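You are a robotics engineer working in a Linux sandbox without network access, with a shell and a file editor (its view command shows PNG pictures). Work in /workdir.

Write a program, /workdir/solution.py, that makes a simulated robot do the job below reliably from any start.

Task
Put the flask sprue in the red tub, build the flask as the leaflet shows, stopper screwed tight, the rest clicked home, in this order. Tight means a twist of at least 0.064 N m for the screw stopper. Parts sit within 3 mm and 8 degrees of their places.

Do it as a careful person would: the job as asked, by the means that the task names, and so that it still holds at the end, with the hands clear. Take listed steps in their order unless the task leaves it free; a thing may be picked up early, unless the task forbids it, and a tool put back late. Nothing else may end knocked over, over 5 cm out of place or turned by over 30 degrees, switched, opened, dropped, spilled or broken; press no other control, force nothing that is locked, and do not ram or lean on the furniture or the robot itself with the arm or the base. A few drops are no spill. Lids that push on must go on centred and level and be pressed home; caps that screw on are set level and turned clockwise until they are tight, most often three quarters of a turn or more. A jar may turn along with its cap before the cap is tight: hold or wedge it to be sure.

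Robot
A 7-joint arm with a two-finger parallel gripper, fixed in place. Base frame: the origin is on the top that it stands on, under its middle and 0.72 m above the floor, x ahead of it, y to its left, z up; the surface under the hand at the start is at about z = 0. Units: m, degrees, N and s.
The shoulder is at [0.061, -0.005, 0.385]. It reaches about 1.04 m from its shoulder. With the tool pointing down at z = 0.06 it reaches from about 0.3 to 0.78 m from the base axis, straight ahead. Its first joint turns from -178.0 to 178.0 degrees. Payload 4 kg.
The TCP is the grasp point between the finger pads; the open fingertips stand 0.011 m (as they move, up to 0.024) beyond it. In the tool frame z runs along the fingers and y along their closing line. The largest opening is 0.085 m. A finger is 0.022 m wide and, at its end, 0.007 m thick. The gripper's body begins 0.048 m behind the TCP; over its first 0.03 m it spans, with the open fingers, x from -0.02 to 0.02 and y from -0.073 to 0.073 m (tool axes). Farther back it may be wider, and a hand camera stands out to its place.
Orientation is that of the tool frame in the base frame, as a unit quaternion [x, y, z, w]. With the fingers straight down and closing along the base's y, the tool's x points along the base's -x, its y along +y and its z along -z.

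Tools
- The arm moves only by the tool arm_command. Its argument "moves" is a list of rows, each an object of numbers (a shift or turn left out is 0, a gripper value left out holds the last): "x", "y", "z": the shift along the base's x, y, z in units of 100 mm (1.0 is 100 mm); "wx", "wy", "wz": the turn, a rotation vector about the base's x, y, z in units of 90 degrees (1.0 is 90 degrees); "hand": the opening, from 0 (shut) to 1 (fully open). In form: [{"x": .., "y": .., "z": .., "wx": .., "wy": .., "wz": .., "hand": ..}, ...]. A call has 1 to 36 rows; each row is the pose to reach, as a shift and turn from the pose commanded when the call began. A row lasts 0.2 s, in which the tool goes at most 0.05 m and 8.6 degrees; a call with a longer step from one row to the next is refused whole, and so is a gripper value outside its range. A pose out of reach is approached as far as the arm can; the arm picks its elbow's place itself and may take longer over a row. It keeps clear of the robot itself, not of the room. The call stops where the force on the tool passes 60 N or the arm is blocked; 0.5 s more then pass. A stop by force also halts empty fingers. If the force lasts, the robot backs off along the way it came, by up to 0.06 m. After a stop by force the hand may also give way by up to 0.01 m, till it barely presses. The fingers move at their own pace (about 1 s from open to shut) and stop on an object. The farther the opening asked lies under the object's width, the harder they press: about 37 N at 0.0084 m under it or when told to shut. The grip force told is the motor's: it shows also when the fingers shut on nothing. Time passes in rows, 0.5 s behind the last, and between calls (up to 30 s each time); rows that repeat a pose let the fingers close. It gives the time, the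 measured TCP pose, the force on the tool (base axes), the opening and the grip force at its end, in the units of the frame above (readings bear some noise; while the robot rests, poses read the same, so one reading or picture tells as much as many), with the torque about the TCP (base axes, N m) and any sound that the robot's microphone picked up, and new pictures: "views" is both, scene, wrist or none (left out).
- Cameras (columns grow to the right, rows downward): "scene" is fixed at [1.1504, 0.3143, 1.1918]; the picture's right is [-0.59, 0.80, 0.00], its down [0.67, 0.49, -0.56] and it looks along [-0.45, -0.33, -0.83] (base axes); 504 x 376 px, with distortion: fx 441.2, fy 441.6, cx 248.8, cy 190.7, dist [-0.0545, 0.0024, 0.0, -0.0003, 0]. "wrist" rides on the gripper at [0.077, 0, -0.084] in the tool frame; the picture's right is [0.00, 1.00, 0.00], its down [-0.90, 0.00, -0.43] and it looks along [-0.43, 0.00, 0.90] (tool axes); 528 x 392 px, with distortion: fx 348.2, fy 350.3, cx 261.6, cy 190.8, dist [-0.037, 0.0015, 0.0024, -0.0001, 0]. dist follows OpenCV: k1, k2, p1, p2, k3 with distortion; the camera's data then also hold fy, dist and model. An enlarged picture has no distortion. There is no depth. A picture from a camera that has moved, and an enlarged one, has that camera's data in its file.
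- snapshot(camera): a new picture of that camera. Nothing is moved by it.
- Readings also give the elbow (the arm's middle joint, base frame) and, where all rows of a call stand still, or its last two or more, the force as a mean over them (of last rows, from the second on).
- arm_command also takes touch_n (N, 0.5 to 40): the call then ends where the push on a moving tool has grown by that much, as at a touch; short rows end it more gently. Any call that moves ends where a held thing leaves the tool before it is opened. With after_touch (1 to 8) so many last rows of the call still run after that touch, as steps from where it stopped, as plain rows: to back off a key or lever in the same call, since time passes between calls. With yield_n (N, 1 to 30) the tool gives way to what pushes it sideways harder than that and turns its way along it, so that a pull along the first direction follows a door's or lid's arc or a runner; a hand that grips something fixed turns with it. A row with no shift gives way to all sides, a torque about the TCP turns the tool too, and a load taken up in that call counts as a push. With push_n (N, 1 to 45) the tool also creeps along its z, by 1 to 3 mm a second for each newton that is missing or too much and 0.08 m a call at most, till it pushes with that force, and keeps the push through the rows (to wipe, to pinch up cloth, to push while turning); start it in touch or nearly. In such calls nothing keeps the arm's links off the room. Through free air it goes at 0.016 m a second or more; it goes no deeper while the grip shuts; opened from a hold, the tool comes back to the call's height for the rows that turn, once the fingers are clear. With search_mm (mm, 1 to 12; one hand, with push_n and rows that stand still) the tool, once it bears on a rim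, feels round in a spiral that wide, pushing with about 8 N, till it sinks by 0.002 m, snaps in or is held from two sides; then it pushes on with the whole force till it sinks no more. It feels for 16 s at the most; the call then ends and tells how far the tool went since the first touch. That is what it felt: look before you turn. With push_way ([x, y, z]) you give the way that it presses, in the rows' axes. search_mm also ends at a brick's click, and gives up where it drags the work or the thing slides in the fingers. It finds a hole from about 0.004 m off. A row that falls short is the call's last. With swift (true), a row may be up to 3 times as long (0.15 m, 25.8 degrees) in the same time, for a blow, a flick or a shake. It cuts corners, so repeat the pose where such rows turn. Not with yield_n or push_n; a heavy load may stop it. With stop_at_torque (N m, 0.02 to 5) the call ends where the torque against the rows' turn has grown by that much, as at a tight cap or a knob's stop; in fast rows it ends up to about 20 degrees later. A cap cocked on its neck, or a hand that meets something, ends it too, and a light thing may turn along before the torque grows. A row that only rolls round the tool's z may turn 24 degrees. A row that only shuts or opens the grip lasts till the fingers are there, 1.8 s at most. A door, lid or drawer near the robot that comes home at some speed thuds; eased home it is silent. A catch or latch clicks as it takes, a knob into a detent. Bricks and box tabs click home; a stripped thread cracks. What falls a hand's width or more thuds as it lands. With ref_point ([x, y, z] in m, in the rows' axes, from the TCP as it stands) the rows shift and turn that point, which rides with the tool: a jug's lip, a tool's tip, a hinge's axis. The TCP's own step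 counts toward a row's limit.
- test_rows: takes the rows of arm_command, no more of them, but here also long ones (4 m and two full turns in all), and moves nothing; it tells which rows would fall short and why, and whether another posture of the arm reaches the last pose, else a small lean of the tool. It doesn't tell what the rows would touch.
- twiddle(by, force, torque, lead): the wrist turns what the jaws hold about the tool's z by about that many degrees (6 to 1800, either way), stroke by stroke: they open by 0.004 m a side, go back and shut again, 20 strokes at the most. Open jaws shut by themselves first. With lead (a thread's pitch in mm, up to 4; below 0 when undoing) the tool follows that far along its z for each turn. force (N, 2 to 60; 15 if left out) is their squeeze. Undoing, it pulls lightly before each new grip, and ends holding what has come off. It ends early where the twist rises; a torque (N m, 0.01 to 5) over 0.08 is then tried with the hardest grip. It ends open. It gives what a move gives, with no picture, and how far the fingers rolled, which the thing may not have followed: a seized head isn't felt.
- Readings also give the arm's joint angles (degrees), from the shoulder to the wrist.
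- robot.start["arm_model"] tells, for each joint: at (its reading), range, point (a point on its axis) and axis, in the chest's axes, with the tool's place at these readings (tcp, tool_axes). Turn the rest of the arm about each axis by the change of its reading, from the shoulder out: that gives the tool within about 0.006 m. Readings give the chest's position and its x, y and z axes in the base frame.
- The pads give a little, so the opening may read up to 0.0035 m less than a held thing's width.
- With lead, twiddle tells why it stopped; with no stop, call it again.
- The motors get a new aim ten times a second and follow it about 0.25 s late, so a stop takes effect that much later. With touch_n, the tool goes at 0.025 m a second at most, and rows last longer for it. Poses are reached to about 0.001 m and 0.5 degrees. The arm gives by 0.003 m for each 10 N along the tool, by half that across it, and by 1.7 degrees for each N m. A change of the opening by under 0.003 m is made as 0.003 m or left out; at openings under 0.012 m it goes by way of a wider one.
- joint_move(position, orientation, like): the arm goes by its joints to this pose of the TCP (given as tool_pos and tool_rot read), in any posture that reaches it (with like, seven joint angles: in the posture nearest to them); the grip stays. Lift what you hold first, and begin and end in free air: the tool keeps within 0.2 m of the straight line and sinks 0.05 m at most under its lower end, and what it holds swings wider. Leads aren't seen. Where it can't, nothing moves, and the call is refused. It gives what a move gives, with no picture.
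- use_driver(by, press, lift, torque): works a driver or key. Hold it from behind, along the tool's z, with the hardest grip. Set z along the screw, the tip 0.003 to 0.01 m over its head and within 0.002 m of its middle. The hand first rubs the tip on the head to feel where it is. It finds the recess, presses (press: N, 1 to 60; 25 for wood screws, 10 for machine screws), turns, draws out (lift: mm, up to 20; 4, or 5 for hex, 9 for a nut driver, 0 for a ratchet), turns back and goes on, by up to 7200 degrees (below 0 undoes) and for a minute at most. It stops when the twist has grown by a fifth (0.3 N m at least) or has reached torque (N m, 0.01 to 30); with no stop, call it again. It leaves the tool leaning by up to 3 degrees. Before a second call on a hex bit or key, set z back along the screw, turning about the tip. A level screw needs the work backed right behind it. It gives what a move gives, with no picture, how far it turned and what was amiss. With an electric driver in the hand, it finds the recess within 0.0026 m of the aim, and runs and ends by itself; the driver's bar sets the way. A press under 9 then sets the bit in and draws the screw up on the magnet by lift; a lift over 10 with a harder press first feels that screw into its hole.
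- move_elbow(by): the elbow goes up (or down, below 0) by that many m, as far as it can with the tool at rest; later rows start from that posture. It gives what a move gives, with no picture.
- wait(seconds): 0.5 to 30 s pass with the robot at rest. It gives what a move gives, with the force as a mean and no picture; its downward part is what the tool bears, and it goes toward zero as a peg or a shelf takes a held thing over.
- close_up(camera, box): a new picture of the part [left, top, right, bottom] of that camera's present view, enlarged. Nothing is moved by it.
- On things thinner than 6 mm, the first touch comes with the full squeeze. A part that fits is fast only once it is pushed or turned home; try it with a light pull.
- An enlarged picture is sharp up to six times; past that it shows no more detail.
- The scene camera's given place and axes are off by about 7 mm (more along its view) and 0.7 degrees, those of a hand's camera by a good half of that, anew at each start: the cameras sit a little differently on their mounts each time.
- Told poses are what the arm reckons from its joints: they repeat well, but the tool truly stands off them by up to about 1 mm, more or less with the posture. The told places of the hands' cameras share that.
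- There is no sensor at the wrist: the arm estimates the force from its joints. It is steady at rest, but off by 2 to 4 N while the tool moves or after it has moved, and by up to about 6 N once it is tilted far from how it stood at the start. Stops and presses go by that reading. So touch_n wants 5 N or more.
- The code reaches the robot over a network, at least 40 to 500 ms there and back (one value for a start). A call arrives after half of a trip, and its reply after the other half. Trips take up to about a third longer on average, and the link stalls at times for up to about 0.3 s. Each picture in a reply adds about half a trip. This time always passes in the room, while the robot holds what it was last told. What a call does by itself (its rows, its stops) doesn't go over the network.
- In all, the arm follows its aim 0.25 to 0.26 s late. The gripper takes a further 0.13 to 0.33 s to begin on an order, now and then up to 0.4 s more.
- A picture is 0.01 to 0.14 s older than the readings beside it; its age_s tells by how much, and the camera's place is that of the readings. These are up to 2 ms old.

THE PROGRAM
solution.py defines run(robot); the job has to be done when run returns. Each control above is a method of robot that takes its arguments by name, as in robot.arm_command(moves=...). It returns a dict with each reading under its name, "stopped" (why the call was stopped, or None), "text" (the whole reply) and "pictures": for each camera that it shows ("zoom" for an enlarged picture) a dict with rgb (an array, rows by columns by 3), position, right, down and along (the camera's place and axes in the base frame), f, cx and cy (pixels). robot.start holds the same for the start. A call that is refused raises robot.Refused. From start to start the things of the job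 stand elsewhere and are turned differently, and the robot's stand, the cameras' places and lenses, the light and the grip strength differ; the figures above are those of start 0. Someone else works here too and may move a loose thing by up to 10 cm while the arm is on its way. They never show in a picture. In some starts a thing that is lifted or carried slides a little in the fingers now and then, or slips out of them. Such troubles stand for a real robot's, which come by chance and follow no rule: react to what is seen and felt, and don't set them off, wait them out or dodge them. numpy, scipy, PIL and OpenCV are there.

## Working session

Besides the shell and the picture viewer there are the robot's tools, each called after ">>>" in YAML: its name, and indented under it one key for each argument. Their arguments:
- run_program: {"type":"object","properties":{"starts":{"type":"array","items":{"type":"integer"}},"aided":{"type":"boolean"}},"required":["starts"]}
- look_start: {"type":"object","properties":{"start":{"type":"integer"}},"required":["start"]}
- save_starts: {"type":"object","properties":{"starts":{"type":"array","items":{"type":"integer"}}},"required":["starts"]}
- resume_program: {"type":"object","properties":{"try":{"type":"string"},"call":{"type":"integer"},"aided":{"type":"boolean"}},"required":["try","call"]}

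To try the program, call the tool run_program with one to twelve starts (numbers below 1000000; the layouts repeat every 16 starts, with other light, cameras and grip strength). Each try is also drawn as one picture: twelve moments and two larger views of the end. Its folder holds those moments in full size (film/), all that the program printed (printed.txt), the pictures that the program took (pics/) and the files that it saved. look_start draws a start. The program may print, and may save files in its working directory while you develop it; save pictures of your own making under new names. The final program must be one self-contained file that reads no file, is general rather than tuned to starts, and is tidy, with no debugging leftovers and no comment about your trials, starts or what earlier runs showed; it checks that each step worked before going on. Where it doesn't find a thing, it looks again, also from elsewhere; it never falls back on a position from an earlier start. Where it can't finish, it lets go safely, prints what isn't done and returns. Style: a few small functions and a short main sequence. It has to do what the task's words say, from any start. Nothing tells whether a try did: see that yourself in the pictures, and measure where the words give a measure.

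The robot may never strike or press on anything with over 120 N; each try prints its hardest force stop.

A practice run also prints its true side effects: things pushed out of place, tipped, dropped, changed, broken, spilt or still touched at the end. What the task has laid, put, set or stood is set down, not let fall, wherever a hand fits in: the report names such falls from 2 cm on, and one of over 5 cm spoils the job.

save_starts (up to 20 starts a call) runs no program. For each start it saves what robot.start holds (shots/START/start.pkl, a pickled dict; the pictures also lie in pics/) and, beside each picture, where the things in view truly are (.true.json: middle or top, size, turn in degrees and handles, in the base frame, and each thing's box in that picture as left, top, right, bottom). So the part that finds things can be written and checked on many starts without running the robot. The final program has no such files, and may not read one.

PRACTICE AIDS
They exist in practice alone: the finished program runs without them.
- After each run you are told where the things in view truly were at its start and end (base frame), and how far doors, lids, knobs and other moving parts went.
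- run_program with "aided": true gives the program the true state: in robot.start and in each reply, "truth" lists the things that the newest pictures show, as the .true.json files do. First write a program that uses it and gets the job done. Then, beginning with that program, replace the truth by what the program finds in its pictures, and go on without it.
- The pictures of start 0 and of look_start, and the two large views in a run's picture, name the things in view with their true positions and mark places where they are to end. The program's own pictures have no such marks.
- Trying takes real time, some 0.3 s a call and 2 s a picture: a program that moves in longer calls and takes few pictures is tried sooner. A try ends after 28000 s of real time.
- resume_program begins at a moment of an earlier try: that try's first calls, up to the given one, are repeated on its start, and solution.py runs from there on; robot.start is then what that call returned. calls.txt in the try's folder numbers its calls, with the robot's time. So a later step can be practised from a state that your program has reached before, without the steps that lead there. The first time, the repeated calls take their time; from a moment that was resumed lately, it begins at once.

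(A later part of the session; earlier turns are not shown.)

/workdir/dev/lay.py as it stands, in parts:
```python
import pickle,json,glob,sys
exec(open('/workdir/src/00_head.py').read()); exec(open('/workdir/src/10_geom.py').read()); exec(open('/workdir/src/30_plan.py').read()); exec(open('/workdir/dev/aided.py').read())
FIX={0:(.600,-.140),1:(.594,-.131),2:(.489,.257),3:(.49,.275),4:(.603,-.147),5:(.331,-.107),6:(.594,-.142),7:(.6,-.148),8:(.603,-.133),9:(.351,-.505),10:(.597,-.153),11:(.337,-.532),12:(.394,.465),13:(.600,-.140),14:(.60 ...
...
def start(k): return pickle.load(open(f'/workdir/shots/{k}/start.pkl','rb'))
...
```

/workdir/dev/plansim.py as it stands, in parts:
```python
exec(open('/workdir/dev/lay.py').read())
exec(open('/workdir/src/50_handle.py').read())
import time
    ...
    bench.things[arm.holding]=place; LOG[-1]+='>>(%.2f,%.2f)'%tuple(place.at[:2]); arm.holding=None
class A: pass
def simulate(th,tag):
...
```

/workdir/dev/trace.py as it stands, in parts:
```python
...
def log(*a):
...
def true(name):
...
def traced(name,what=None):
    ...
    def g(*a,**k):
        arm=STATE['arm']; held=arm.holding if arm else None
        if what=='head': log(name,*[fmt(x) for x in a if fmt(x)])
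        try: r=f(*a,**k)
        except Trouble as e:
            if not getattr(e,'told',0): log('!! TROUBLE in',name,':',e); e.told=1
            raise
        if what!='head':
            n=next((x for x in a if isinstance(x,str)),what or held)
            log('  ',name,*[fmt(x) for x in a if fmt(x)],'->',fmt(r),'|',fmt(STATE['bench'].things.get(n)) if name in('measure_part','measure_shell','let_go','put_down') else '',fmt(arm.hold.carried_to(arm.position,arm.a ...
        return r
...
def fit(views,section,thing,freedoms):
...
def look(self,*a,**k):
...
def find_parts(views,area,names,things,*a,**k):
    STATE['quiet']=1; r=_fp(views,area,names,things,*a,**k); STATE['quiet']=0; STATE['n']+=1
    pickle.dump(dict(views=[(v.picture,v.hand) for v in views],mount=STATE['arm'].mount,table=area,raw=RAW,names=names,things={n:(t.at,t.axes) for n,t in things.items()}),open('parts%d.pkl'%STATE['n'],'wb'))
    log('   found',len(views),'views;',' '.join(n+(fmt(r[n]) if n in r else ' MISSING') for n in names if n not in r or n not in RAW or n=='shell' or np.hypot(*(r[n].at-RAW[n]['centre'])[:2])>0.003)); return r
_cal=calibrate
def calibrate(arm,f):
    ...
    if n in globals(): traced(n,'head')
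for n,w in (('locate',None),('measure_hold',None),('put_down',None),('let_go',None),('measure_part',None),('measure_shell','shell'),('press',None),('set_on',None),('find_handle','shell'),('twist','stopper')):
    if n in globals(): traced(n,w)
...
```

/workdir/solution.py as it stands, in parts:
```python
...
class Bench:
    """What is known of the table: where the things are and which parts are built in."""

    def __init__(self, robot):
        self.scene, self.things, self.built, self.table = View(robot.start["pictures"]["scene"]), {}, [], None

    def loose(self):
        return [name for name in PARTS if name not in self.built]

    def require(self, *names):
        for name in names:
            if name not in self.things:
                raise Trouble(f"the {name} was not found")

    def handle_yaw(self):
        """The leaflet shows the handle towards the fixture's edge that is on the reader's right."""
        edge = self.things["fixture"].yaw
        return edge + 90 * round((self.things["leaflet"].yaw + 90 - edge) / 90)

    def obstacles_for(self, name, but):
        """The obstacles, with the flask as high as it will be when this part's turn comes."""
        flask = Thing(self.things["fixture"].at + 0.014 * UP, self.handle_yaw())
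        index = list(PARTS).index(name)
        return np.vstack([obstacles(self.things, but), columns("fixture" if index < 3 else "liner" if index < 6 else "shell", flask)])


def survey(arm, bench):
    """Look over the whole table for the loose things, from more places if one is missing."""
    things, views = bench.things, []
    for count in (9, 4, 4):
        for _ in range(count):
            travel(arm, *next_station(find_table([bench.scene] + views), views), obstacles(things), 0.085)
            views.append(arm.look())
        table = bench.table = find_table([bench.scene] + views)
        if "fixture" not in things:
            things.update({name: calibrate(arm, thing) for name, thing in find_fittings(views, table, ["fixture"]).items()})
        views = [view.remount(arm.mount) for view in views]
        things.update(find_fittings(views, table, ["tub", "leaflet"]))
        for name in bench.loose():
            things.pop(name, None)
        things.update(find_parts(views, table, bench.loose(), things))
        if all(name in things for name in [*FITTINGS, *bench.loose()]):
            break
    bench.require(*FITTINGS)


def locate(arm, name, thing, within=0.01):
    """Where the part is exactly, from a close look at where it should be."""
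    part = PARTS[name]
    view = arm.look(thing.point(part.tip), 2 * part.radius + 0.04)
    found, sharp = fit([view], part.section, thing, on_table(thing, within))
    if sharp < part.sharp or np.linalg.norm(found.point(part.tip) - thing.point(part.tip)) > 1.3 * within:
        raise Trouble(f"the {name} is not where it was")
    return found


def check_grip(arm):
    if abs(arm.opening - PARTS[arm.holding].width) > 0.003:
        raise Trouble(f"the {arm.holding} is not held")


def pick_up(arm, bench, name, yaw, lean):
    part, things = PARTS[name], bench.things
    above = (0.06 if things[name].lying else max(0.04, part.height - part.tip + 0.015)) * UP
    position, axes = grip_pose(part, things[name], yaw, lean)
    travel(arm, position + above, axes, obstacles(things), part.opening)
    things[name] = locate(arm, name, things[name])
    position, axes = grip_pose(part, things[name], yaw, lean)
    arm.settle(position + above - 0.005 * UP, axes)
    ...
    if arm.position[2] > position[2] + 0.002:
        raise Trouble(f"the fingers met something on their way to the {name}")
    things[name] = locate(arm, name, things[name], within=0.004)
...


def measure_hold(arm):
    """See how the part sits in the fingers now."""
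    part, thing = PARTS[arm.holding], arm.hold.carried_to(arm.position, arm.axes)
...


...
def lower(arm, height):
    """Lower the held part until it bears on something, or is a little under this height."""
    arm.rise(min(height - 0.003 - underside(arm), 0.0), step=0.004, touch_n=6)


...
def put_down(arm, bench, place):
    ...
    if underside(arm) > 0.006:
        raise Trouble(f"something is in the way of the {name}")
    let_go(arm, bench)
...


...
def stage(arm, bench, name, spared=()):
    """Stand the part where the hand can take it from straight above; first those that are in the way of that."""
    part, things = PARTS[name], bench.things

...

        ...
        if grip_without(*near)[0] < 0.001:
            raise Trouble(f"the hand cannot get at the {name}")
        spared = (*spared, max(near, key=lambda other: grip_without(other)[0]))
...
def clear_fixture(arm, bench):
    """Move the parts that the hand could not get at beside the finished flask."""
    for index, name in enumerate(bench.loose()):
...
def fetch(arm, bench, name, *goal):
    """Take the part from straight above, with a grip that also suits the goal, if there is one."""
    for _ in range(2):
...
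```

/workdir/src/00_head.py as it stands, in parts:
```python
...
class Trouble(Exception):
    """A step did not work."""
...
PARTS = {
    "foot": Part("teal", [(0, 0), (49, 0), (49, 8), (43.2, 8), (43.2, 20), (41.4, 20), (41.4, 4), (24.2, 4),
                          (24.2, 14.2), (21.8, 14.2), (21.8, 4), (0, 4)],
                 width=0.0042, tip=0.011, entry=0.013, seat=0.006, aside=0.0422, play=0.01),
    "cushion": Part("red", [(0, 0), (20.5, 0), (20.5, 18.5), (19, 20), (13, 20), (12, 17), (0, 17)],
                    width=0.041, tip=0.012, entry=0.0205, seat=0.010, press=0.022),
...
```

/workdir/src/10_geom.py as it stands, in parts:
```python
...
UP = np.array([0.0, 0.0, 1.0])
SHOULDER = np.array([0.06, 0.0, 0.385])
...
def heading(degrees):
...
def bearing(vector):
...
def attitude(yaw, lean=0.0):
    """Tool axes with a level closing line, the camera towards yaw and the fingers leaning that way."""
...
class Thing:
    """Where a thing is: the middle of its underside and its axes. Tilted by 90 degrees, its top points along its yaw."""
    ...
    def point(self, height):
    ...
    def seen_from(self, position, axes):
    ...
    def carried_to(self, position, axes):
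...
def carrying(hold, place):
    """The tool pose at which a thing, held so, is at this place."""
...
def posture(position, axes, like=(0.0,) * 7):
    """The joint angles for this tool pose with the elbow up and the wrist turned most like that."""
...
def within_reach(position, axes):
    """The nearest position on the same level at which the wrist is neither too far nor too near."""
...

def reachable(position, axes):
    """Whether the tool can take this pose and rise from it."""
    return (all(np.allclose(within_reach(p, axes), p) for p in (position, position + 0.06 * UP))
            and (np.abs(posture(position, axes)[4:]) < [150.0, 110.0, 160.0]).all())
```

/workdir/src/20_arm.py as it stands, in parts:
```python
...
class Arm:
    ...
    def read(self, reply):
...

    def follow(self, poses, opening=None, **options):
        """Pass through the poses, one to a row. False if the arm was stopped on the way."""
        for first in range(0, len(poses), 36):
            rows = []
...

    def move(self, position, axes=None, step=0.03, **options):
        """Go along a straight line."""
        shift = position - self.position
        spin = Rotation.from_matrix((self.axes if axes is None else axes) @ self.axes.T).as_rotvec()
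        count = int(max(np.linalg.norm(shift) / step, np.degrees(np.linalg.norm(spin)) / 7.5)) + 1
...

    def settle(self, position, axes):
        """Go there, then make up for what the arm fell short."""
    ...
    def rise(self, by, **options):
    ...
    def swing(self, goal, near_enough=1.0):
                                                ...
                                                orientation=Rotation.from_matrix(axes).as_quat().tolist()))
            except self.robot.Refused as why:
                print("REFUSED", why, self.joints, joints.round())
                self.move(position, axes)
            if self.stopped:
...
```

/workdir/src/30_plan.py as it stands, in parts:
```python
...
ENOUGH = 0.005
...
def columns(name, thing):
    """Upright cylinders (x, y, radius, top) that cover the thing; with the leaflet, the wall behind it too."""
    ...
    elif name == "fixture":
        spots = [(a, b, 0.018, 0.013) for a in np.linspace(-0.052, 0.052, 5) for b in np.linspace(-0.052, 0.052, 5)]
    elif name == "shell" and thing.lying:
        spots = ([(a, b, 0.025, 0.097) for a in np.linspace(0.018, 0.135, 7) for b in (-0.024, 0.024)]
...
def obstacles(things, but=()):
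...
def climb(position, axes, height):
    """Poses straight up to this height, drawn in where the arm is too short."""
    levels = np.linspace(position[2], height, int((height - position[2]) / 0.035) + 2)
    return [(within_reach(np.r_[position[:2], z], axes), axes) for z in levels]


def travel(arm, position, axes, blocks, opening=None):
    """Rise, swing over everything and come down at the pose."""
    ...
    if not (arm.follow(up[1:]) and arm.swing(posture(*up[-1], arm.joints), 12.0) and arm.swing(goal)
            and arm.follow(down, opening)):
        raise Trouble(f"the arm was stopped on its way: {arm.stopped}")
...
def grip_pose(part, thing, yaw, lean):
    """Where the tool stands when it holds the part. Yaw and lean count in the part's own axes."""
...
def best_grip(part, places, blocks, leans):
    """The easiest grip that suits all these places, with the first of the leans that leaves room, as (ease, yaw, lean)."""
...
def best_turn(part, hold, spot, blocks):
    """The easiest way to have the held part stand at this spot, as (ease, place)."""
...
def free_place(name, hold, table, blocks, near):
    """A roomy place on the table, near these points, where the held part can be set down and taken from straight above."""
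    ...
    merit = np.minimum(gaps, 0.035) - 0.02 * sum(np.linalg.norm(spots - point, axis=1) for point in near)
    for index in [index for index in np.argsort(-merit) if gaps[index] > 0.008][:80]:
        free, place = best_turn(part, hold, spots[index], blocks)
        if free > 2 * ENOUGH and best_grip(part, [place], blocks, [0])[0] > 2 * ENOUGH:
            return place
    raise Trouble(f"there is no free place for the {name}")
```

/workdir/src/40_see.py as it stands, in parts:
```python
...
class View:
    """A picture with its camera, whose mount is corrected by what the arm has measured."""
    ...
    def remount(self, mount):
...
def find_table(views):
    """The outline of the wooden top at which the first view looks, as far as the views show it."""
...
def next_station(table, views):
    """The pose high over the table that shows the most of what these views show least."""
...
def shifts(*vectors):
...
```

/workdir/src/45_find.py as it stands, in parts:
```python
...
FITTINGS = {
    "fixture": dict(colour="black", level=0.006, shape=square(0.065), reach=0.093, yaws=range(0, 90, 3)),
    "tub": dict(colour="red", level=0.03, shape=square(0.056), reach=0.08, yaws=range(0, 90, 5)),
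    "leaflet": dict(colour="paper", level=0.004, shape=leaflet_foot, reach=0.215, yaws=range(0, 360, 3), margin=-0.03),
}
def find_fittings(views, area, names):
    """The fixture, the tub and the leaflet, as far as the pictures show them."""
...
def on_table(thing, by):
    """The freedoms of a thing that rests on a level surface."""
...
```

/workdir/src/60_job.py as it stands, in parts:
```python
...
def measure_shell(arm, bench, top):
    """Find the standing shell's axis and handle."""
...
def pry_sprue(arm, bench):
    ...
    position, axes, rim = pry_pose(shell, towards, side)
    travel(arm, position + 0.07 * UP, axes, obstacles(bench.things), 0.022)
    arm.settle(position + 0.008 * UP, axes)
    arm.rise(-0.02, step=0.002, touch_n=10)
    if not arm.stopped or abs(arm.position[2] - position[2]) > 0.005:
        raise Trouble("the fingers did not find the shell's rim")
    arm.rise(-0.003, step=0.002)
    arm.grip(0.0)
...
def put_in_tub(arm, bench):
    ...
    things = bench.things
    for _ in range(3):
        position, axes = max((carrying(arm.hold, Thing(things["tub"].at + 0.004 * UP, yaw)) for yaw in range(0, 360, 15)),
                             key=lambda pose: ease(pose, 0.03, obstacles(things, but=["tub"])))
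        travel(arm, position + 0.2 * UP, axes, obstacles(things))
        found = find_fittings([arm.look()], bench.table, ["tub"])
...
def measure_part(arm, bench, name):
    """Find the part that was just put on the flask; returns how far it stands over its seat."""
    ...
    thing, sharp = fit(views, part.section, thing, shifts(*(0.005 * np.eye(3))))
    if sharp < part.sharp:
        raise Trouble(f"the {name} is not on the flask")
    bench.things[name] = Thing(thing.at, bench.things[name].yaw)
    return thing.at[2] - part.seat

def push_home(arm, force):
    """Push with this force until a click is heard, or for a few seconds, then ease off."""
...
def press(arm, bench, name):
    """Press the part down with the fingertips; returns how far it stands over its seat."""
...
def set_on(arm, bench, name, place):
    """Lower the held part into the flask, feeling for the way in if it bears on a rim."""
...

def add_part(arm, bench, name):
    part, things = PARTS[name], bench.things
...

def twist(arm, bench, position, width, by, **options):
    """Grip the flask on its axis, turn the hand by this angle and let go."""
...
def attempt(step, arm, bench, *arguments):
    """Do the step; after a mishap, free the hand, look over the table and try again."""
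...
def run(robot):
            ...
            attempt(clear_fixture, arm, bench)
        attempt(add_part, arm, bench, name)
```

View /workdir/tmp/a.png

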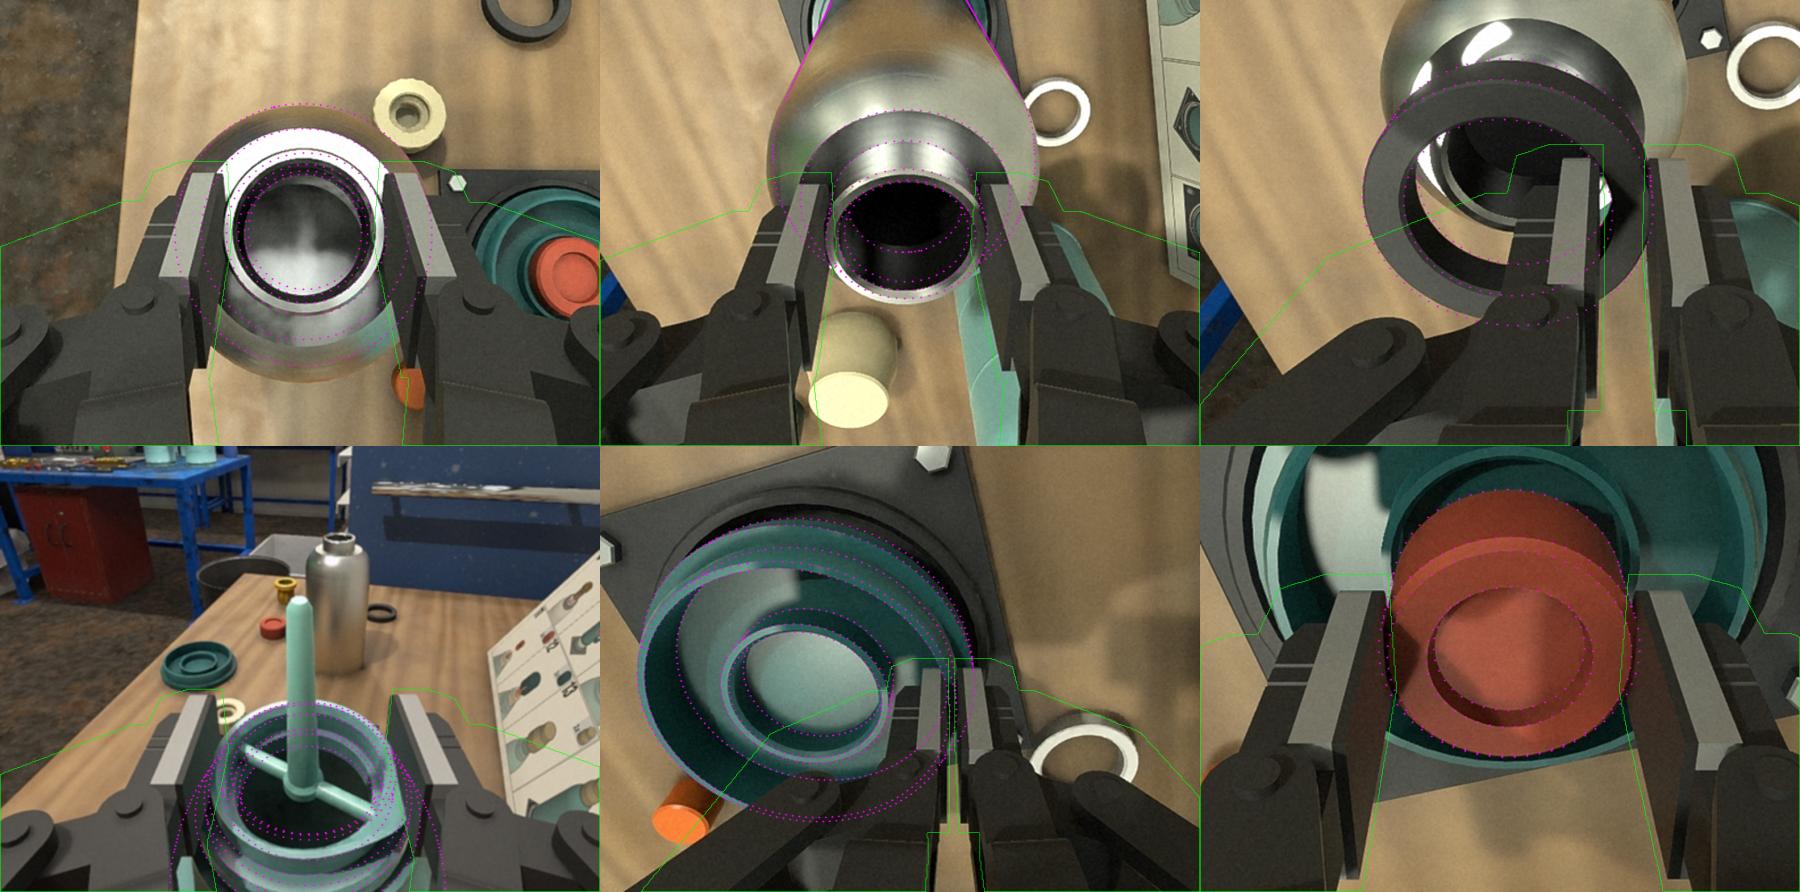

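```bash
cd /workdir && python - <<'EOF'
import pickle
s=pickle.load(open('shots/0/start.pkl','rb'))
print([ (j['range']) for j in s['arm_model']['joints']] if 'joints' in s['arm_model'] else s['arm_model'])
print(s.keys())
EOF
grep -h sprue shots/13/pics/*.true.json | head -0; python - <<'EOF'
import json,glob
for k in (0,13):
    j=json.load(open(sorted(glob.glob(f'/workdir/shots/{k}/pics/*.true.json'))[0]))
    for t in (j if isinstance(j,list) else j['things']):
        if 'sprue' in t['name'] or 'tub' in t['name']: print(t)
EOF
```

```text
{'at': [12.78, 33.12, 48.9, 86.12, -25.59, 72.43, -140.73], 'range': [[-175.0, 175.0], [-126.0, 126.0], [-175.0, 175.0], [2.0, 145.0], [-175.0, 175.0], [-117.0, 117.0], [-175.0, 175.0]], 'point': [[0.06, 0.0, -0.1283], [0.0612, -0.0052, 0.0], [0.1747, 0.014, 0.1762], [0.2898, 0.0444, 0.3498], [0.4466, -0.0764, 0.2843], [0.5249, -0.1402, 0.2523], [0.5251, -0.1401, 0.0849]], 'axis': [[0.0, 0.0, 1.0], [-0.2212, 0.9752, 0.0], [-0.5329, -0.1209, -0.8375], [0.4701, 0.7807, -0.4118], [-0.738, 0.6035, 0.3018], [0.633, 0.7741, 0.0], [-0.0001, 0.0001, 1.0]], 'slides': [False, False, False, False, False, False, False], 'tcp': [0.5251, -0.1401, -0.0572], 'tool_axes': [[-1.0, 0.0, -0.0001], [0.0, 1.0, -0.0001], [0.0001, -0.0001, -1.0]]}
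dict_keys(['stopped', 'text', 't', 'tool_pos', 'tool_rot', 'wrist_force', 'torque', 'grip_width', 'finger_force', 'joint angles', 'elbow', 'chest position', 'chest axes', 'pictures', 'arm_model'])
{'name': 'flask sprue', 'centre': [0.507, -0.244, 0.048], 'size': [0.043, 0.008, 0.063], 'yaw': 65.0, 'tilt': 90, 'foot_top_z': [0.033, 0.062], 'box': [219, 163, 237, 175]}
{'name': 'red tub', 'top': [0.209, -0.212, 0.004], 'size': [0.102, 0.102], 'yaw': -75.0}
{'name': 'flask sprue', 'centre': [0.402, -0.177, 0.216], 'size': [0.043, 0.008, 0.063], 'yaw': 165.0, 'tilt': 0, 'foot_top_z': [0.185, 0.248], 'box': [251, 121, 260, 139]}
```

```bash
cd /workdir && python - <<'EOF'
import re
def sub(f,a,b,n=1):
    s=open(f).read(); assert s.count(a)>=1,(f,a); open(f,'w').write(s.replace(a,b,n))
# geometry
sub('src/10_geom.py','''def reachable(position, axes):
    """Whether the tool can take this pose and rise from it."""
    return (all(np.allclose(within_reach(p, axes), p) for p in (position, position + 0.06 * UP))
            and (np.abs(posture(position, axes)[4:]) < [150.0, 110.0, 160.0]).all())
''','''def supple(position, axes, margin=0.0):
    """Whether the wrist's joints stay clear of their ends at this pose."""
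    return (np.abs(posture(position, axes)[4:]) < np.array([170.0, 114.0, 170.0]) - margin).all()


def reachable(position, axes):
    """Whether the tool can take this pose and rise from it."""
    return all(np.allclose(within_reach(p, axes), p) and supple(p, axes, [20, 3, 10]) for p in (position, position + 0.06 * UP))


def line(start, end, step):
    """The poses from one pose to another, close enough together to be the rows of a move."""
    shift, spin = end[0] - start[0], Rotation.from_matrix(end[1] @ start[1].T).as_rotvec()
    count = int(max(np.linalg.norm(shift) / step, np.degrees(np.linalg.norm(spin)) / 7.5)) + 1
    return [(start[0] + shift * k, Rotation.from_rotvec(spin * k).as_matrix() @ start[1]) for k in np.arange(1, count + 1) / count]
''')
sub('src/20_arm.py','''    def follow(self, poses, opening=None, **options):
        """Pass through the poses, one to a row. False if the arm was stopped on the way."""
''','''    def follow(self, poses, opening=None, step=0.04, **options):
        """Pass through the poses along straight lines. False if the arm was stopped on the way."""
        poses = [pose for leg in zip([(self.position, self.axes), *poses], poses) for pose in line(*leg, step)]
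''')
s=open('src/20_arm.py').read()
a=s.index('    def move(self'); b=s.index('    def settle(')
s=s[:a]+'''    def move(self, position, axes=None, step=0.03, **options):
        return self.follow([(position, self.axes if axes is None else axes)], step=step, **options)

'''+s[b:]
s=s.replace('''            except self.robot.Refused as why:
                print("REFUSED", why, self.joints, joints.round())
''','''            except self.robot.Refused:
''')
open('src/20_arm.py','w').write(s)
sub('src/30_plan.py','''        spots = [(a, b, 0.018, 0.013) for a in np.linspace(-0.052, 0.052, 5) for b in np.linspace(-0.052, 0.052, 5)]
''','''        spots = [(a, b, 0.012, 0.0105 if min(abs(a), abs(b)) > 0.05 else 0.006)
                 for a in np.linspace(-0.055, 0.055, 8) for b in np.linspace(-0.055, 0.055, 8)] + [(0, 0, 0.056, 0.013)]
''')
sub('src/30_plan.py','''    """Poses straight up to this height, drawn in where the arm is too short."""
    levels = np.linspace(position[2], height, int((height - position[2]) / 0.035) + 2)
    return [(within_reach(np.r_[position[:2], z], axes), axes) for z in levels]
''','''    """Poses straight up to this height, drawn in where the arm is too short, as far as the wrist can follow."""
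    levels = np.linspace(position[2], height, int((height - position[2]) / 0.035) + 2)
    poses = [(within_reach(np.r_[position[:2], z], axes), axes) for z in levels]
    return poses[:1] + list(itertools.takewhile(lambda pose: supple(*pose), poses[1:]))
''')
sub('src/30_plan.py','''            and arm.follow(down, opening)):''','''            and arm.follow(down, None if arm.holding else opening)):''')
sub('src/30_plan.py','''    for index in [index for index in np.argsort(-merit) if gaps[index] > 0.008][:80]:
        free, place = best_turn(part, hold, spots[index], blocks)
        if free > 2 * ENOUGH and best_grip(part, [place], blocks, [0])[0] > 2 * ENOUGH:
            return place
    raise Trouble(f"there is no free place for the {name}")
''','''    best = 0.0, None
    for index in [index for index in np.argsort(-merit) if gaps[index] > 0.008][:80]:
        free, place = best_turn(part, hold, spots[index], blocks)
        free = min(free, best_grip(part, [place], blocks, [0])[0] - ENOUGH / 2)
        best = (free, place) if free > best[0] + 0.001 else best
        if free > 1.4 * ENOUGH:
            break
    if best[1] is None:
        raise Trouble(f"there is no free place for the {name}")
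    return best[1]
''')
EOF
cat > src/50_handle.py <<'EOF'
# ---------------------------------------------------------------- handling parts

class Bench:
    """What is known of the table: where the things are and which parts are built in."""

    def __init__(self, robot):
        self.scene, self.things, self.built, self.table = View(robot.start["pictures"]["scene"]), {}, [], None

    def loose(self):
        return [name for name in PARTS if name not in self.built]

    def require(self, *names):
        for name in names:
            if name not in self.things:
                raise Trouble(f"the {name} was not found")

    def handle_yaw(self):
        """The leaflet shows the handle towards the fixture's edge that is on the reader's right."""
        edge = self.things["fixture"].yaw
        return edge + 90 * round((self.things["leaflet"].yaw + 90 - edge) / 90)

    def obstacles_for(self, name, but):
        """The obstacles, with the flask as high as it will be when this part's turn comes."""
        flask = Thing(self.things["fixture"].at + 0.014 * UP, self.handle_yaw())
        index = list(PARTS).index(name)
        return np.vstack([obstacles(self.things, but), columns("foot" if index < 3 else "liner" if index < 6 else "shell", flask)])


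def survey(arm, bench):
    """Look over the whole table for the loose things, from more places if one is missing."""
    things, views = bench.things, []
    for count in (9, 4, 4):
        for _ in range(count):
            travel(arm, *next_station(find_table([bench.scene] + views), views), obstacles(things), 0.085)
            views.append(arm.look())
        table = bench.table = find_table([bench.scene] + views)
        if "fixture" not in things:
            things.update({name: calibrate(arm, thing) for name, thing in find_fittings(views, table, ["fixture"]).items()})
        views = [view.remount(arm.mount) for view in views]
        things.update(find_fittings(views, table, ["tub", "leaflet"]))
        for name in bench.loose():
            things.pop(name, None)
        things.update(find_parts(views, table, bench.loose(), things))
        if all(name in things for name in [*FITTINGS, *bench.loose()]):
            break
    bench.require(*FITTINGS)


def look_for(arm, bench, name):
    """Find the part again from well above where it was."""
    spot = bench.things[name].at
    axes = attitude(bearing(spot - SHOULDER) + 90)
    travel(arm, np.r_[spot[:2], 0.2 + PARTS[name].height], axes, obstacles(bench.things), 0.085)
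    area = np.float32([spot[:2] + 0.01 * heading(yaw)[:2] for yaw in (0, 120, 240)])
    found = find_parts([arm.look()], area, [name], bench.things)
    if not found:
        raise Trouble(f"the {name} is not where it was")
    bench.things.update(found)


def locate(arm, name, thing, within=0.01):
    """Where the part is exactly, from a close look at where it should be."""
    part = PARTS[name]
    view = arm.look(thing.point(part.tip), 2 * part.radius + 0.04)
    found, sharp = fit([view], part.section, thing, on_table(thing, within))
    if sharp < part.sharp or np.linalg.norm(found.point(part.tip) - thing.point(part.tip)) > 1.3 * within:
        raise Trouble(f"the {name} is not where it was")
    return found


def check_grip(arm):
    if abs(arm.opening - PARTS[arm.holding].width) > 0.003:
        raise Trouble(f"the {arm.holding} is not held")


def pick_up(arm, bench, name, yaw, lean):
    part, things = PARTS[name], bench.things
    above = (0.06 if things[name].lying else max(0.04, part.height - part.tip + 0.015)) * UP
    position, axes = grip_pose(part, things[name], yaw, lean)
    travel(arm, position + above, axes, obstacles(things), part.opening)
    things[name] = locate(arm, name, things[name])
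    position, axes = grip_pose(part, things[name], yaw, lean)
    arm.settle(position + above - 0.005 * UP, axes)
    arm.move(position, axes, step=0.005, touch_n=9)
    if arm.position[2] > position[2] + 0.002:
        raise Trouble(f"the fingers met something on their way to the {name}")
    things[name] = locate(arm, name, things[name], within=0.004)
    arm.move(*grip_pose(part, things[name], yaw, lean))
    arm.grip(max(part.width - (0.009 if part.height > 0.1 else 0.005), 0.0))
    arm.holding, arm.hold = name, things.pop(name).seen_from(arm.position, arm.axes)
    arm.hold.at[1] -= arm.hold.point(part.tip)[1] + part.aside
    arm.rise(0.03, step=0.008)
    check_grip(arm)


def measure_hold(arm):
    """See how the part sits in the fingers now."""
    part, thing = PARTS[arm.holding], arm.hold.carried_to(arm.position, arm.axes)
    view = arm.look(thing.point(part.tip), 2 * part.radius + 0.03)
    found, sharp = fit([view], part.section, thing, shifts(0.006 * arm.axes[:, 0], 0.006 * arm.axes[:, 2]))
    if sharp > part.sharp and np.linalg.norm(found.at - thing.at) > 0.002:
        arm.hold = found.seen_from(arm.position, arm.axes)
    return found, sharp


def underside(arm):
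    return arm.hold.carried_to(arm.position, arm.axes).at[2]


def lower(arm, height):
    """Lower the held part until it bears on something, or is a little under this height."""
    arm.rise(min(height - 0.003 - underside(arm), 0.0), step=0.004, touch_n=6)


def let_go(arm, bench):
    name, place = arm.holding, arm.hold.carried_to(arm.position, arm.axes)
    arm.grip(PARTS[name].opening)
    bench.things[name], arm.holding = Thing(place.at, place.yaw), None
    arm.rise(0.05, step=0.015)


def put_down(arm, bench, place):
    """Stand the held part on the table. One that hangs askew in the fingers meets it early, with its edge."""
    name = arm.holding
    position, axes = carrying(arm.hold, place)
    travel(arm, position + 0.035 * UP, axes, obstacles(bench.things))
    check_grip(arm)
    lower(arm, -0.012)
    if underside(arm) > 0.005 + 0.25 * PARTS[name].radius:
        raise Trouble(f"something is in the way of the {name}")
    let_go(arm, bench)
    bench.things[name] = place
    look_for(arm, bench, name)


def leans_for(name, thing):
    return ((80, 85, 90, 75) if name == "shell" else (45, 55, 35)) if thing.lying else range(0, 66, 10)


def stage(arm, bench, name, spared=()):
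    """Stand the part where the hand can take it from straight above; first those that are in the way of that."""
    part, things = PARTS[name], bench.things

    def grip_without(*names):
        return best_grip(part, [things[name]], obstacles(things, but=[name, *names]), leans_for(name, things[name]))

    while grip_without()[0] < 0.001:
        near = {other: np.linalg.norm(things[other].at - things[name].point(part.tip)) for other in bench.loose()
                if other in things and other not in (name, *spared)}
        near = [other for other in sorted(near, key=near.get) if near[other] < 0.3]
        if grip_without(*near)[0] < 0.001:
            raise Trouble(f"the hand cannot get at the {name}")
        spared = (*spared, max(near, key=lambda other: grip_without(other)[0]))
        stage(arm, bench, spared[-1], (*spared, name))
    grip = grip_without()[1:]
    hold = things[name].seen_from(*grip_pose(part, things[name], *grip))
    place = free_place(name, hold, bench.table, bench.obstacles_for(name, but=[] if spared else [name]),
                       near=[things[name].at, things["fixture"].at])
    pick_up(arm, bench, name, *grip)
    put_down(arm, bench, place)


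def clear_fixture(arm, bench):
    """Move the parts that the hand could not get at beside the finished flask."""
    for index, name in enumerate(bench.loose()):
        if name in bench.things:
            thing, blocks = bench.things[name], bench.obstacles_for(name, but=bench.loose()[:index + 1])
            near = np.linalg.norm(thing.at - bench.things["fixture"].at) < 0.1 + PARTS[name].radius
            if near and PARTS[name].height > 0.04 or best_grip(PARTS[name], [thing], blocks, leans_for(name, thing))[0] < ENOUGH:
                stage(arm, bench, name)


def fetch(arm, bench, name, *goal):
    """Take the part from straight above, with a grip that also suits the goal, if there is one."""
    for _ in range(3):
        free, *grip = best_grip(PARTS[name], [bench.things[name], *goal], obstacles(bench.things, but=[name]), [0])
        if free > 0.6 * ENOUGH and not bench.things[name].lying:
            return pick_up(arm, bench, name, *grip)
        stage(arm, bench, name)
    raise Trouble(f"the hand cannot get at the {name}")


EOF
python - <<'EOF'
def sub(f,a,b,n=1):
    s=open(f).read(); assert s.count(a)>=1,(f,a); open(f,'w').write(s.replace(a,b,n))
f='/workdir/src/60_job.py'
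sub(f,'''    travel(arm, position + 0.07 * UP, axes, obstacles(bench.things), 0.022)
    arm.settle(position + 0.008 * UP, axes)
''','''    travel(arm, position + 0.07 * UP, axes, obstacles(bench.things), 0.022)
    locate(arm, "shell", shell, within=0.003)
    arm.move(position + 0.008 * UP, axes, step=0.005, touch_n=9)
    locate(arm, "shell", shell, within=0.003)
    arm.move(position + 0.008 * UP, axes)
''')
s=open(f).read()
a=s.index('def add_part('); b=s.index('def twist(')
s=s[:a]+'''def put_on(arm, bench, name):
    """Bring the part to the flask and let go of it there."""
    part, things = PARTS[name], bench.things
    bench.require(name)
    base = things["foot" if name == "shell" else bench.built[-1] if bench.built else "fixture"]
    place = Thing(np.r_[base.at[:2], part.release], bench.handle_yaw())
    if name == "shell":
        fetch(arm, bench, name, place)
    else:
        fetch(arm, bench, name)
        place = best_turn(part, arm.hold, place.at, obstacles(things, but=["fixture", *bench.built]))[1]
    set_on(arm, bench, name, place)
    if part.snap and part.release == part.seat:
        push_home(arm, part.snap)
    let_go(arm, bench)
    bench.built.append(name)


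def add_part(arm, bench, name):
    """Put the part on the flask, press it home and see that it is."""
    part = PARTS[name]
    if name not in bench.built:
        put_on(arm, bench, name)
    for _ in range(3):
        if part.press is not None:
            press(arm, bench, name)
        if measure_part(arm, bench, name) < 0.002 + (name == "stopper") * (part.release - part.seat):
            return
    raise Trouble(f"the {name} is not home")


'''+s[b:]
s=s.replace('''    if sharp < part.sharp:
        raise Trouble(f"the {name} is not on the flask")
''','''    if sharp < part.sharp:
        bench.built.remove(name)
        raise Trouble(f"the {name} is not on the flask")
''')
s=s.replace('''        attempt(add_part, arm, bench, name)
''','''        attempt(add_part, arm, bench, name)
        if name == "stopper":
            attempt(screw_stopper, arm, bench)
''')
open(f,'w').write(s)
sub('/workdir/src/50_handle.py','''    for _ in range(3):
        free, *grip = best_grip(''','''    for _ in range(3):
        if name == "shell" and not bench.things[name].lying:
            measure_shell(arm, bench, PARTS[name].height)
        free, *grip = best_grip(''')
sub('/workdir/dev/trace.py',"('locate',None),","('locate',None),('look_for',None),")
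sub('/workdir/dev/trace.py',"'let_go','put_down')","'let_go','put_down','look_for')")
sub('/workdir/dev/trace.py',"log('   found',len(views)","len(views)>1 and log('   found',len(views)")
EOF
./build.sh dev/trace.py; timeout 900 python dev/plansim.py 2>&1 | tail -20
```

```text
Traceback (most recent call last):
  File "/workdir/dev/plansim.py", line 35, in <module>
    for k in range(16): simulate(full(k),k)
                        ~~~~~~~~^^^^^^^^^^^
  File "/workdir/dev/plansim.py", line 21, in simulate
    fetch(arm,b,name,*([goal] if name=='shell' else []))
    ~~~~~^^^^^^^^^^^^^^^^^^^^^^^^^^^^^^^^^^^^^^^^^^^^^^^
  File "<string>", line 177, in fetch
NameError: name 'measure_shell' is not defined. Did you mean: 'measure_hold'?
```

```bash
cd /workdir && sed -i 's/^class A: pass/class A: pass\ndef measure_shell(*a): pass/' dev/plansim.py && timeout 570 python dev/plansim.py 2>&1 | tail -20
```

```text
0 1 shell[85,6]>>(0.41,-0.19) cushion[10,8]>>(0.71,-0.02) | | liner[10,134]>>(0.71,0.01) collar[40,32]>>(0.71,-0.02) strainer[40,58]>>(0.71,-0.04) stopper[0,4]
1 1 shell[-80,42]>>(0.39,-0.16) foot[30,42]>>(0.68,0.04) | | liner[10,81]>>(0.71,-0.01) collar[30,36]>>(0.71,-0.02)
2 0 TROUBLE there is no free place for the shell
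3 1 foot[30,42]>>(0.56,0.43) | | strainer[20,65]>>(0.62,0.32)
4 1 shell[80,22]>>(0.41,-0.17) | | liner[20,123]>>(0.71,-0.01) collar[30,36]>>(0.71,-0.02) button[-10,22]>>(0.41,-0.13) cup[-30,12]>>(0.36,-0.11)
5 1 shell[80,24]>>(0.53,-0.13) cushion[-50,4]>>(0.23,-0.28) | | liner[-20,67]>>(0.42,-0.25) collar[-10,37]>>(0.23,-0.28) stopper[10,40]>>(0.50,-0.17)
6 1 cushion[10,9]>>(0.69,-0.02) | | liner[10,121]>>(0.69,-0.01) collar[40,32]>>(0.71,-0.02) strainer[50,41]>>(0.71,-0.04) stopper[-10,41]>>(0.39,-0.07) spring[-10,9]>>(0.53,-0.25) cup[-30,24]>>(0.41,-0.10)
7 1 shell[-80,47]>>(0.41,-0.17) | | liner[20,123]>>(0.71,-0.01) collar[50,27]>>(0.71,-0.02) strainer[30,63]>>(0.71,-0.04) cup[-20,31]>>(0.39,-0.08)
8 1 shell[80,27]>>(0.44,-0.05) cushion[30,29]>>(0.71,-0.02) | | liner[20,115]>>(0.69,0.01) strainer[20,65]>>(0.71,-0.02) stopper[-30,13]>>(0.44,-0.17) cup[-30,44]>>(0.41,-0.05)
9 1 shell[80,27]>>(0.15,-0.41) cushion[40,41]>>(0.50,-0.49) | | liner[10,81]>>(0.51,-0.47) collar[30,36]>>(0.51,-0.47) strainer[0,5] spring[-10,7]>>(0.39,-0.38) inner cup[-10,9]>>(0.50,-0.47)
10 1 shell[90,4]>>(0.41,-0.11) cushion[40,19]>>(0.71,-0.05) | | liner[30,151]>>(0.71,-0.02) collar[20,30]>>(0.71,-0.04) gasket[-10,11]>>(0.42,-0.16) button[-10,21]>>(0.45,-0.04) cup[-20,46]>>(0.41,-0.08)
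11 1 | | liner[30,123]>>(0.51,-0.46) collar[10,23]>>(0.51,-0.47) strainer[30,63]>>(0.50,-0.49) stopper[0,7] inner cup[-20,11]>>(0.47,-0.47)
12 1 shell[80,22]>>(0.26,0.35) | | liner[10,122]>>(0.32,0.61) collar[40,32]>>(0.33,0.59) strainer[10,39]>>(0.35,0.59) gasket[0,7] spring[-10,9]>>(0.30,0.55)
13 1 | | liner[40,20]>>(0.62,0.01) strainer[40,58]>>(0.71,0.02) gasket[0,7] spring[-30,26]>>(0.44,-0.10) button[-10,7]>>(0.54,-0.02) inner cup[-10,19]>>(0.47,-0.05)
14 1 shell[80,27]>>(0.41,0.23) foot[10,28]>>(0.50,0.41) | | liner[40,153]>>(0.53,0.40) spring[20,46]>>(0.59,0.38)
15 1 shell[-90,27]>>(0.39,-0.11) | | collar[30,27]>>(0.71,-0.05) strainer[30,63]>>(0.71,-0.07) gasket[50,5]>>(0.44,-0.22) cup[-20,47]>>(0.39,-0.08)
```

>>> run_program:
  starts: [13,0,8]
  aided: true

```text
start 13: the program ran to its end; ended at 1286 s after 569 calls; force stops 0; side effects: none; picture: runs/042_start13/film.png
truly, at the start (base frame, m): flask sprue middle [0.402, -0.177, 0.216], turned 165.0 degrees; flask foot middle [0.594, 0.056, 0.01], turned 74.0 degrees; liner cushion middle [0.466, -0.024, 0.01], turned 95.0 degrees; steel liner middle [0.905, -0.339, 0.085], turned 174.0 degrees; rubber collar middle [0.771, -0.139, 0.005], turned -66.0 degrees; tea strainer middle [0.943, -0.014, 0.019], turned 125.0 degrees; inner cup middle [0.303, 0.047, 0.015], turned -159.0 degrees; small flask shell middle [0.385, -0.173, 0.098], turned 165.0 degrees; neck gasket middle [0.524, -0.219, 0.004], turned 52.0 degrees; screw stopper middle [0.691, -0.058, 0.013], turned -33.0 degrees; pouring button middle [0.546, -0.057, 0.008], turned -121.0 degrees; flask cup middle [0.362, -0.041, 0.026], turned -175.0 degrees
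truly, at the end (base frame, m): flask sprue middle [0.225, -0.198, 0.036], turned 146.0 degrees; red tub top [0.231, -0.195, 0.004], turned 180.0 degrees; flask foot middle [0.6, -0.139, 0.016], turned 53.0 degrees; steel liner middle [0.6, -0.138, 0.107], turned 169.0 degrees; rubber collar middle [0.601, -0.139, 0.183], turned -51.0 degrees; tea strainer middle [0.601, -0.139, 0.18], turned -120.0 degrees; stopper spring middle [0.172, -0.03, 0.01], turned 23.0 degrees; inner cup middle [0.303, 0.047, 0.015], turned -159.0 degrees; small flask shell middle [0.493, 0.015, 0.098], turned -168.0 degrees; neck gasket middle [0.524, -0.219, 0.004], turned 52.0 degrees; screw stopper middle [0.691, -0.058, 0.013], turned -33.0 degrees; pouring button middle [0.546, -0.057, 0.008], turned -121.0 degrees; flask cup middle [0.39, -0.145, 0.026], turned 95.0 degrees; red tub middle [0.231, -0.195, 0.023], turned 180.0 degrees; leaflet middle [0.588, -0.375, 0.133], turned -178.0 degrees
<run_path>.Trouble: the shell is not where it was

start 0: the program ran to its end; ended at 2592 s after 1110 calls; force stops 0; side effects: none; picture: runs/042_start0/film.png
truly, at the start (base frame, m): flask sprue middle [0.507, -0.244, 0.048], turned 65.0 degrees; red tub top [0.209, -0.212, 0.004], turned -75.0 degrees; flask foot middle [0.717, 0.038, 0.01], turned -177.0 degrees; liner cushion middle [0.833, -0.027, 0.01], turned -122.0 degrees; steel liner middle [0.784, -0.129, 0.085], turned -139.0 degrees; rubber collar middle [0.932, -0.174, 0.005], turned -71.0 degrees; tea strainer middle [0.947, -0.012, 0.019], turned 34.0 degrees; stopper spring middle [0.376, 0.076, 0.01], turned 92.0 degrees; inner cup middle [0.527, -0.236, 0.015], turned 42.0 degrees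; small flask shell middle [0.406, -0.18, 0.04], turned 65.0 degrees; neck gasket middle [0.431, 0.073, 0.004], turned -121.0 degrees; screw stopper middle [0.622, -0.043, 0.013], turned -175.0 degrees; pouring button middle [0.506, -0.023, 0.008], turned 57.0 degrees; flask cup middle [0.389, -0.042, 0.026], turned -74.0 degrees; leaflet middle [0.634, -0.417, 0.133], turned 178.0 degrees
truly, at the end (base frame, m): flask sprue middle [0.205, -0.197, 0.036], turned -45.0 degrees; red tub top [0.209, -0.212, 0.004], turned -75.0 degrees; flask foot middle [0.601, -0.14, 0.016], turned 164.0 degrees; small flask shell middle [0.583, -0.14, 0.112], turned 178.0 degrees; flask cup middle [0.601, -0.14, 0.219], turned -89.0 degrees; leaflet middle [0.634, -0.417, 0.133], turned 178.0 degrees

start 8: the program ran to its end; ended at 403 s after 229 calls; force stops 0; side effects: none; picture: runs/042_start8/film.png
truly, at the start (base frame, m): flask sprue middle [0.372, -0.015, 0.048], turned 173.0 degrees; red tub top [0.21, -0.207, 0.004], turned 170.0 degrees; flask foot middle [0.675, 0.005, 0.01], turned -110.0 degrees; liner cushion middle [0.919, 0.032, 0.01], turned 76.0 degrees; steel liner middle [0.824, -0.24, 0.085], turned 97.0 degrees; rubber collar middle [0.716, -0.149, 0.005], turned 172.0 degrees; tea strainer middle [0.871, -0.069, 0.019], turned -48.0 degrees; stopper spring middle [0.524, -0.246, 0.01], turned 150.0 degrees; inner cup middle [0.465, 0.045, 0.015], turned -166.0 degrees; small flask shell middle [0.342, -0.131, 0.04], turned 173.0 degrees; neck gasket middle [0.325, 0.021, 0.004], turned 134.0 degrees; screw stopper middle [0.492, -0.143, 0.013], turned 103.0 degrees; pouring button middle [0.576, 0.012, 0.008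], turned -115.0 degrees; flask cup middle [0.213, 0.018, 0.026], turned -19.0 degrees; leaflet middle [0.469, -0.402, 0.133], turned 175.0 degrees; red tub middle [0.21, -0.207, 0.023], turned 170.0 degrees
truly, at the end (base frame, m): flask sprue middle [0.421, -0.069, 0.216], turned -59.0 degrees; flask foot middle [0.675, 0.005, 0.01], turned -110.0 degrees; liner cushion middle [0.919, 0.032, 0.01], turned 76.0 degrees; steel liner middle [0.824, -0.24, 0.085], turned 97.0 degrees; rubber collar middle [0.716, -0.149, 0.005], turned 172.0 degrees; tea strainer middle [0.871, -0.069, 0.019], turned -48.0 degrees; stopper spring middle [0.524, -0.246, 0.01], turned 150.0 degrees; inner cup middle [0.465, 0.045, 0.015], turned -166.0 degrees; small flask shell middle [0.43, -0.084, 0.098], turned -59.0 degrees; neck gasket middle [0.325, 0.021, 0.004], turned 134.0 degrees; screw stopper middle [0.492, -0.143, 0.013], turned 103.0 degrees; pouring button middle [0.576, 0.012, 0.008], turned -115.0 degrees; flask cup middle [0.213, 0.018, 0.026], turned -19.0 degrees
<run_path>.Trouble: the hand cannot get at the shell
```

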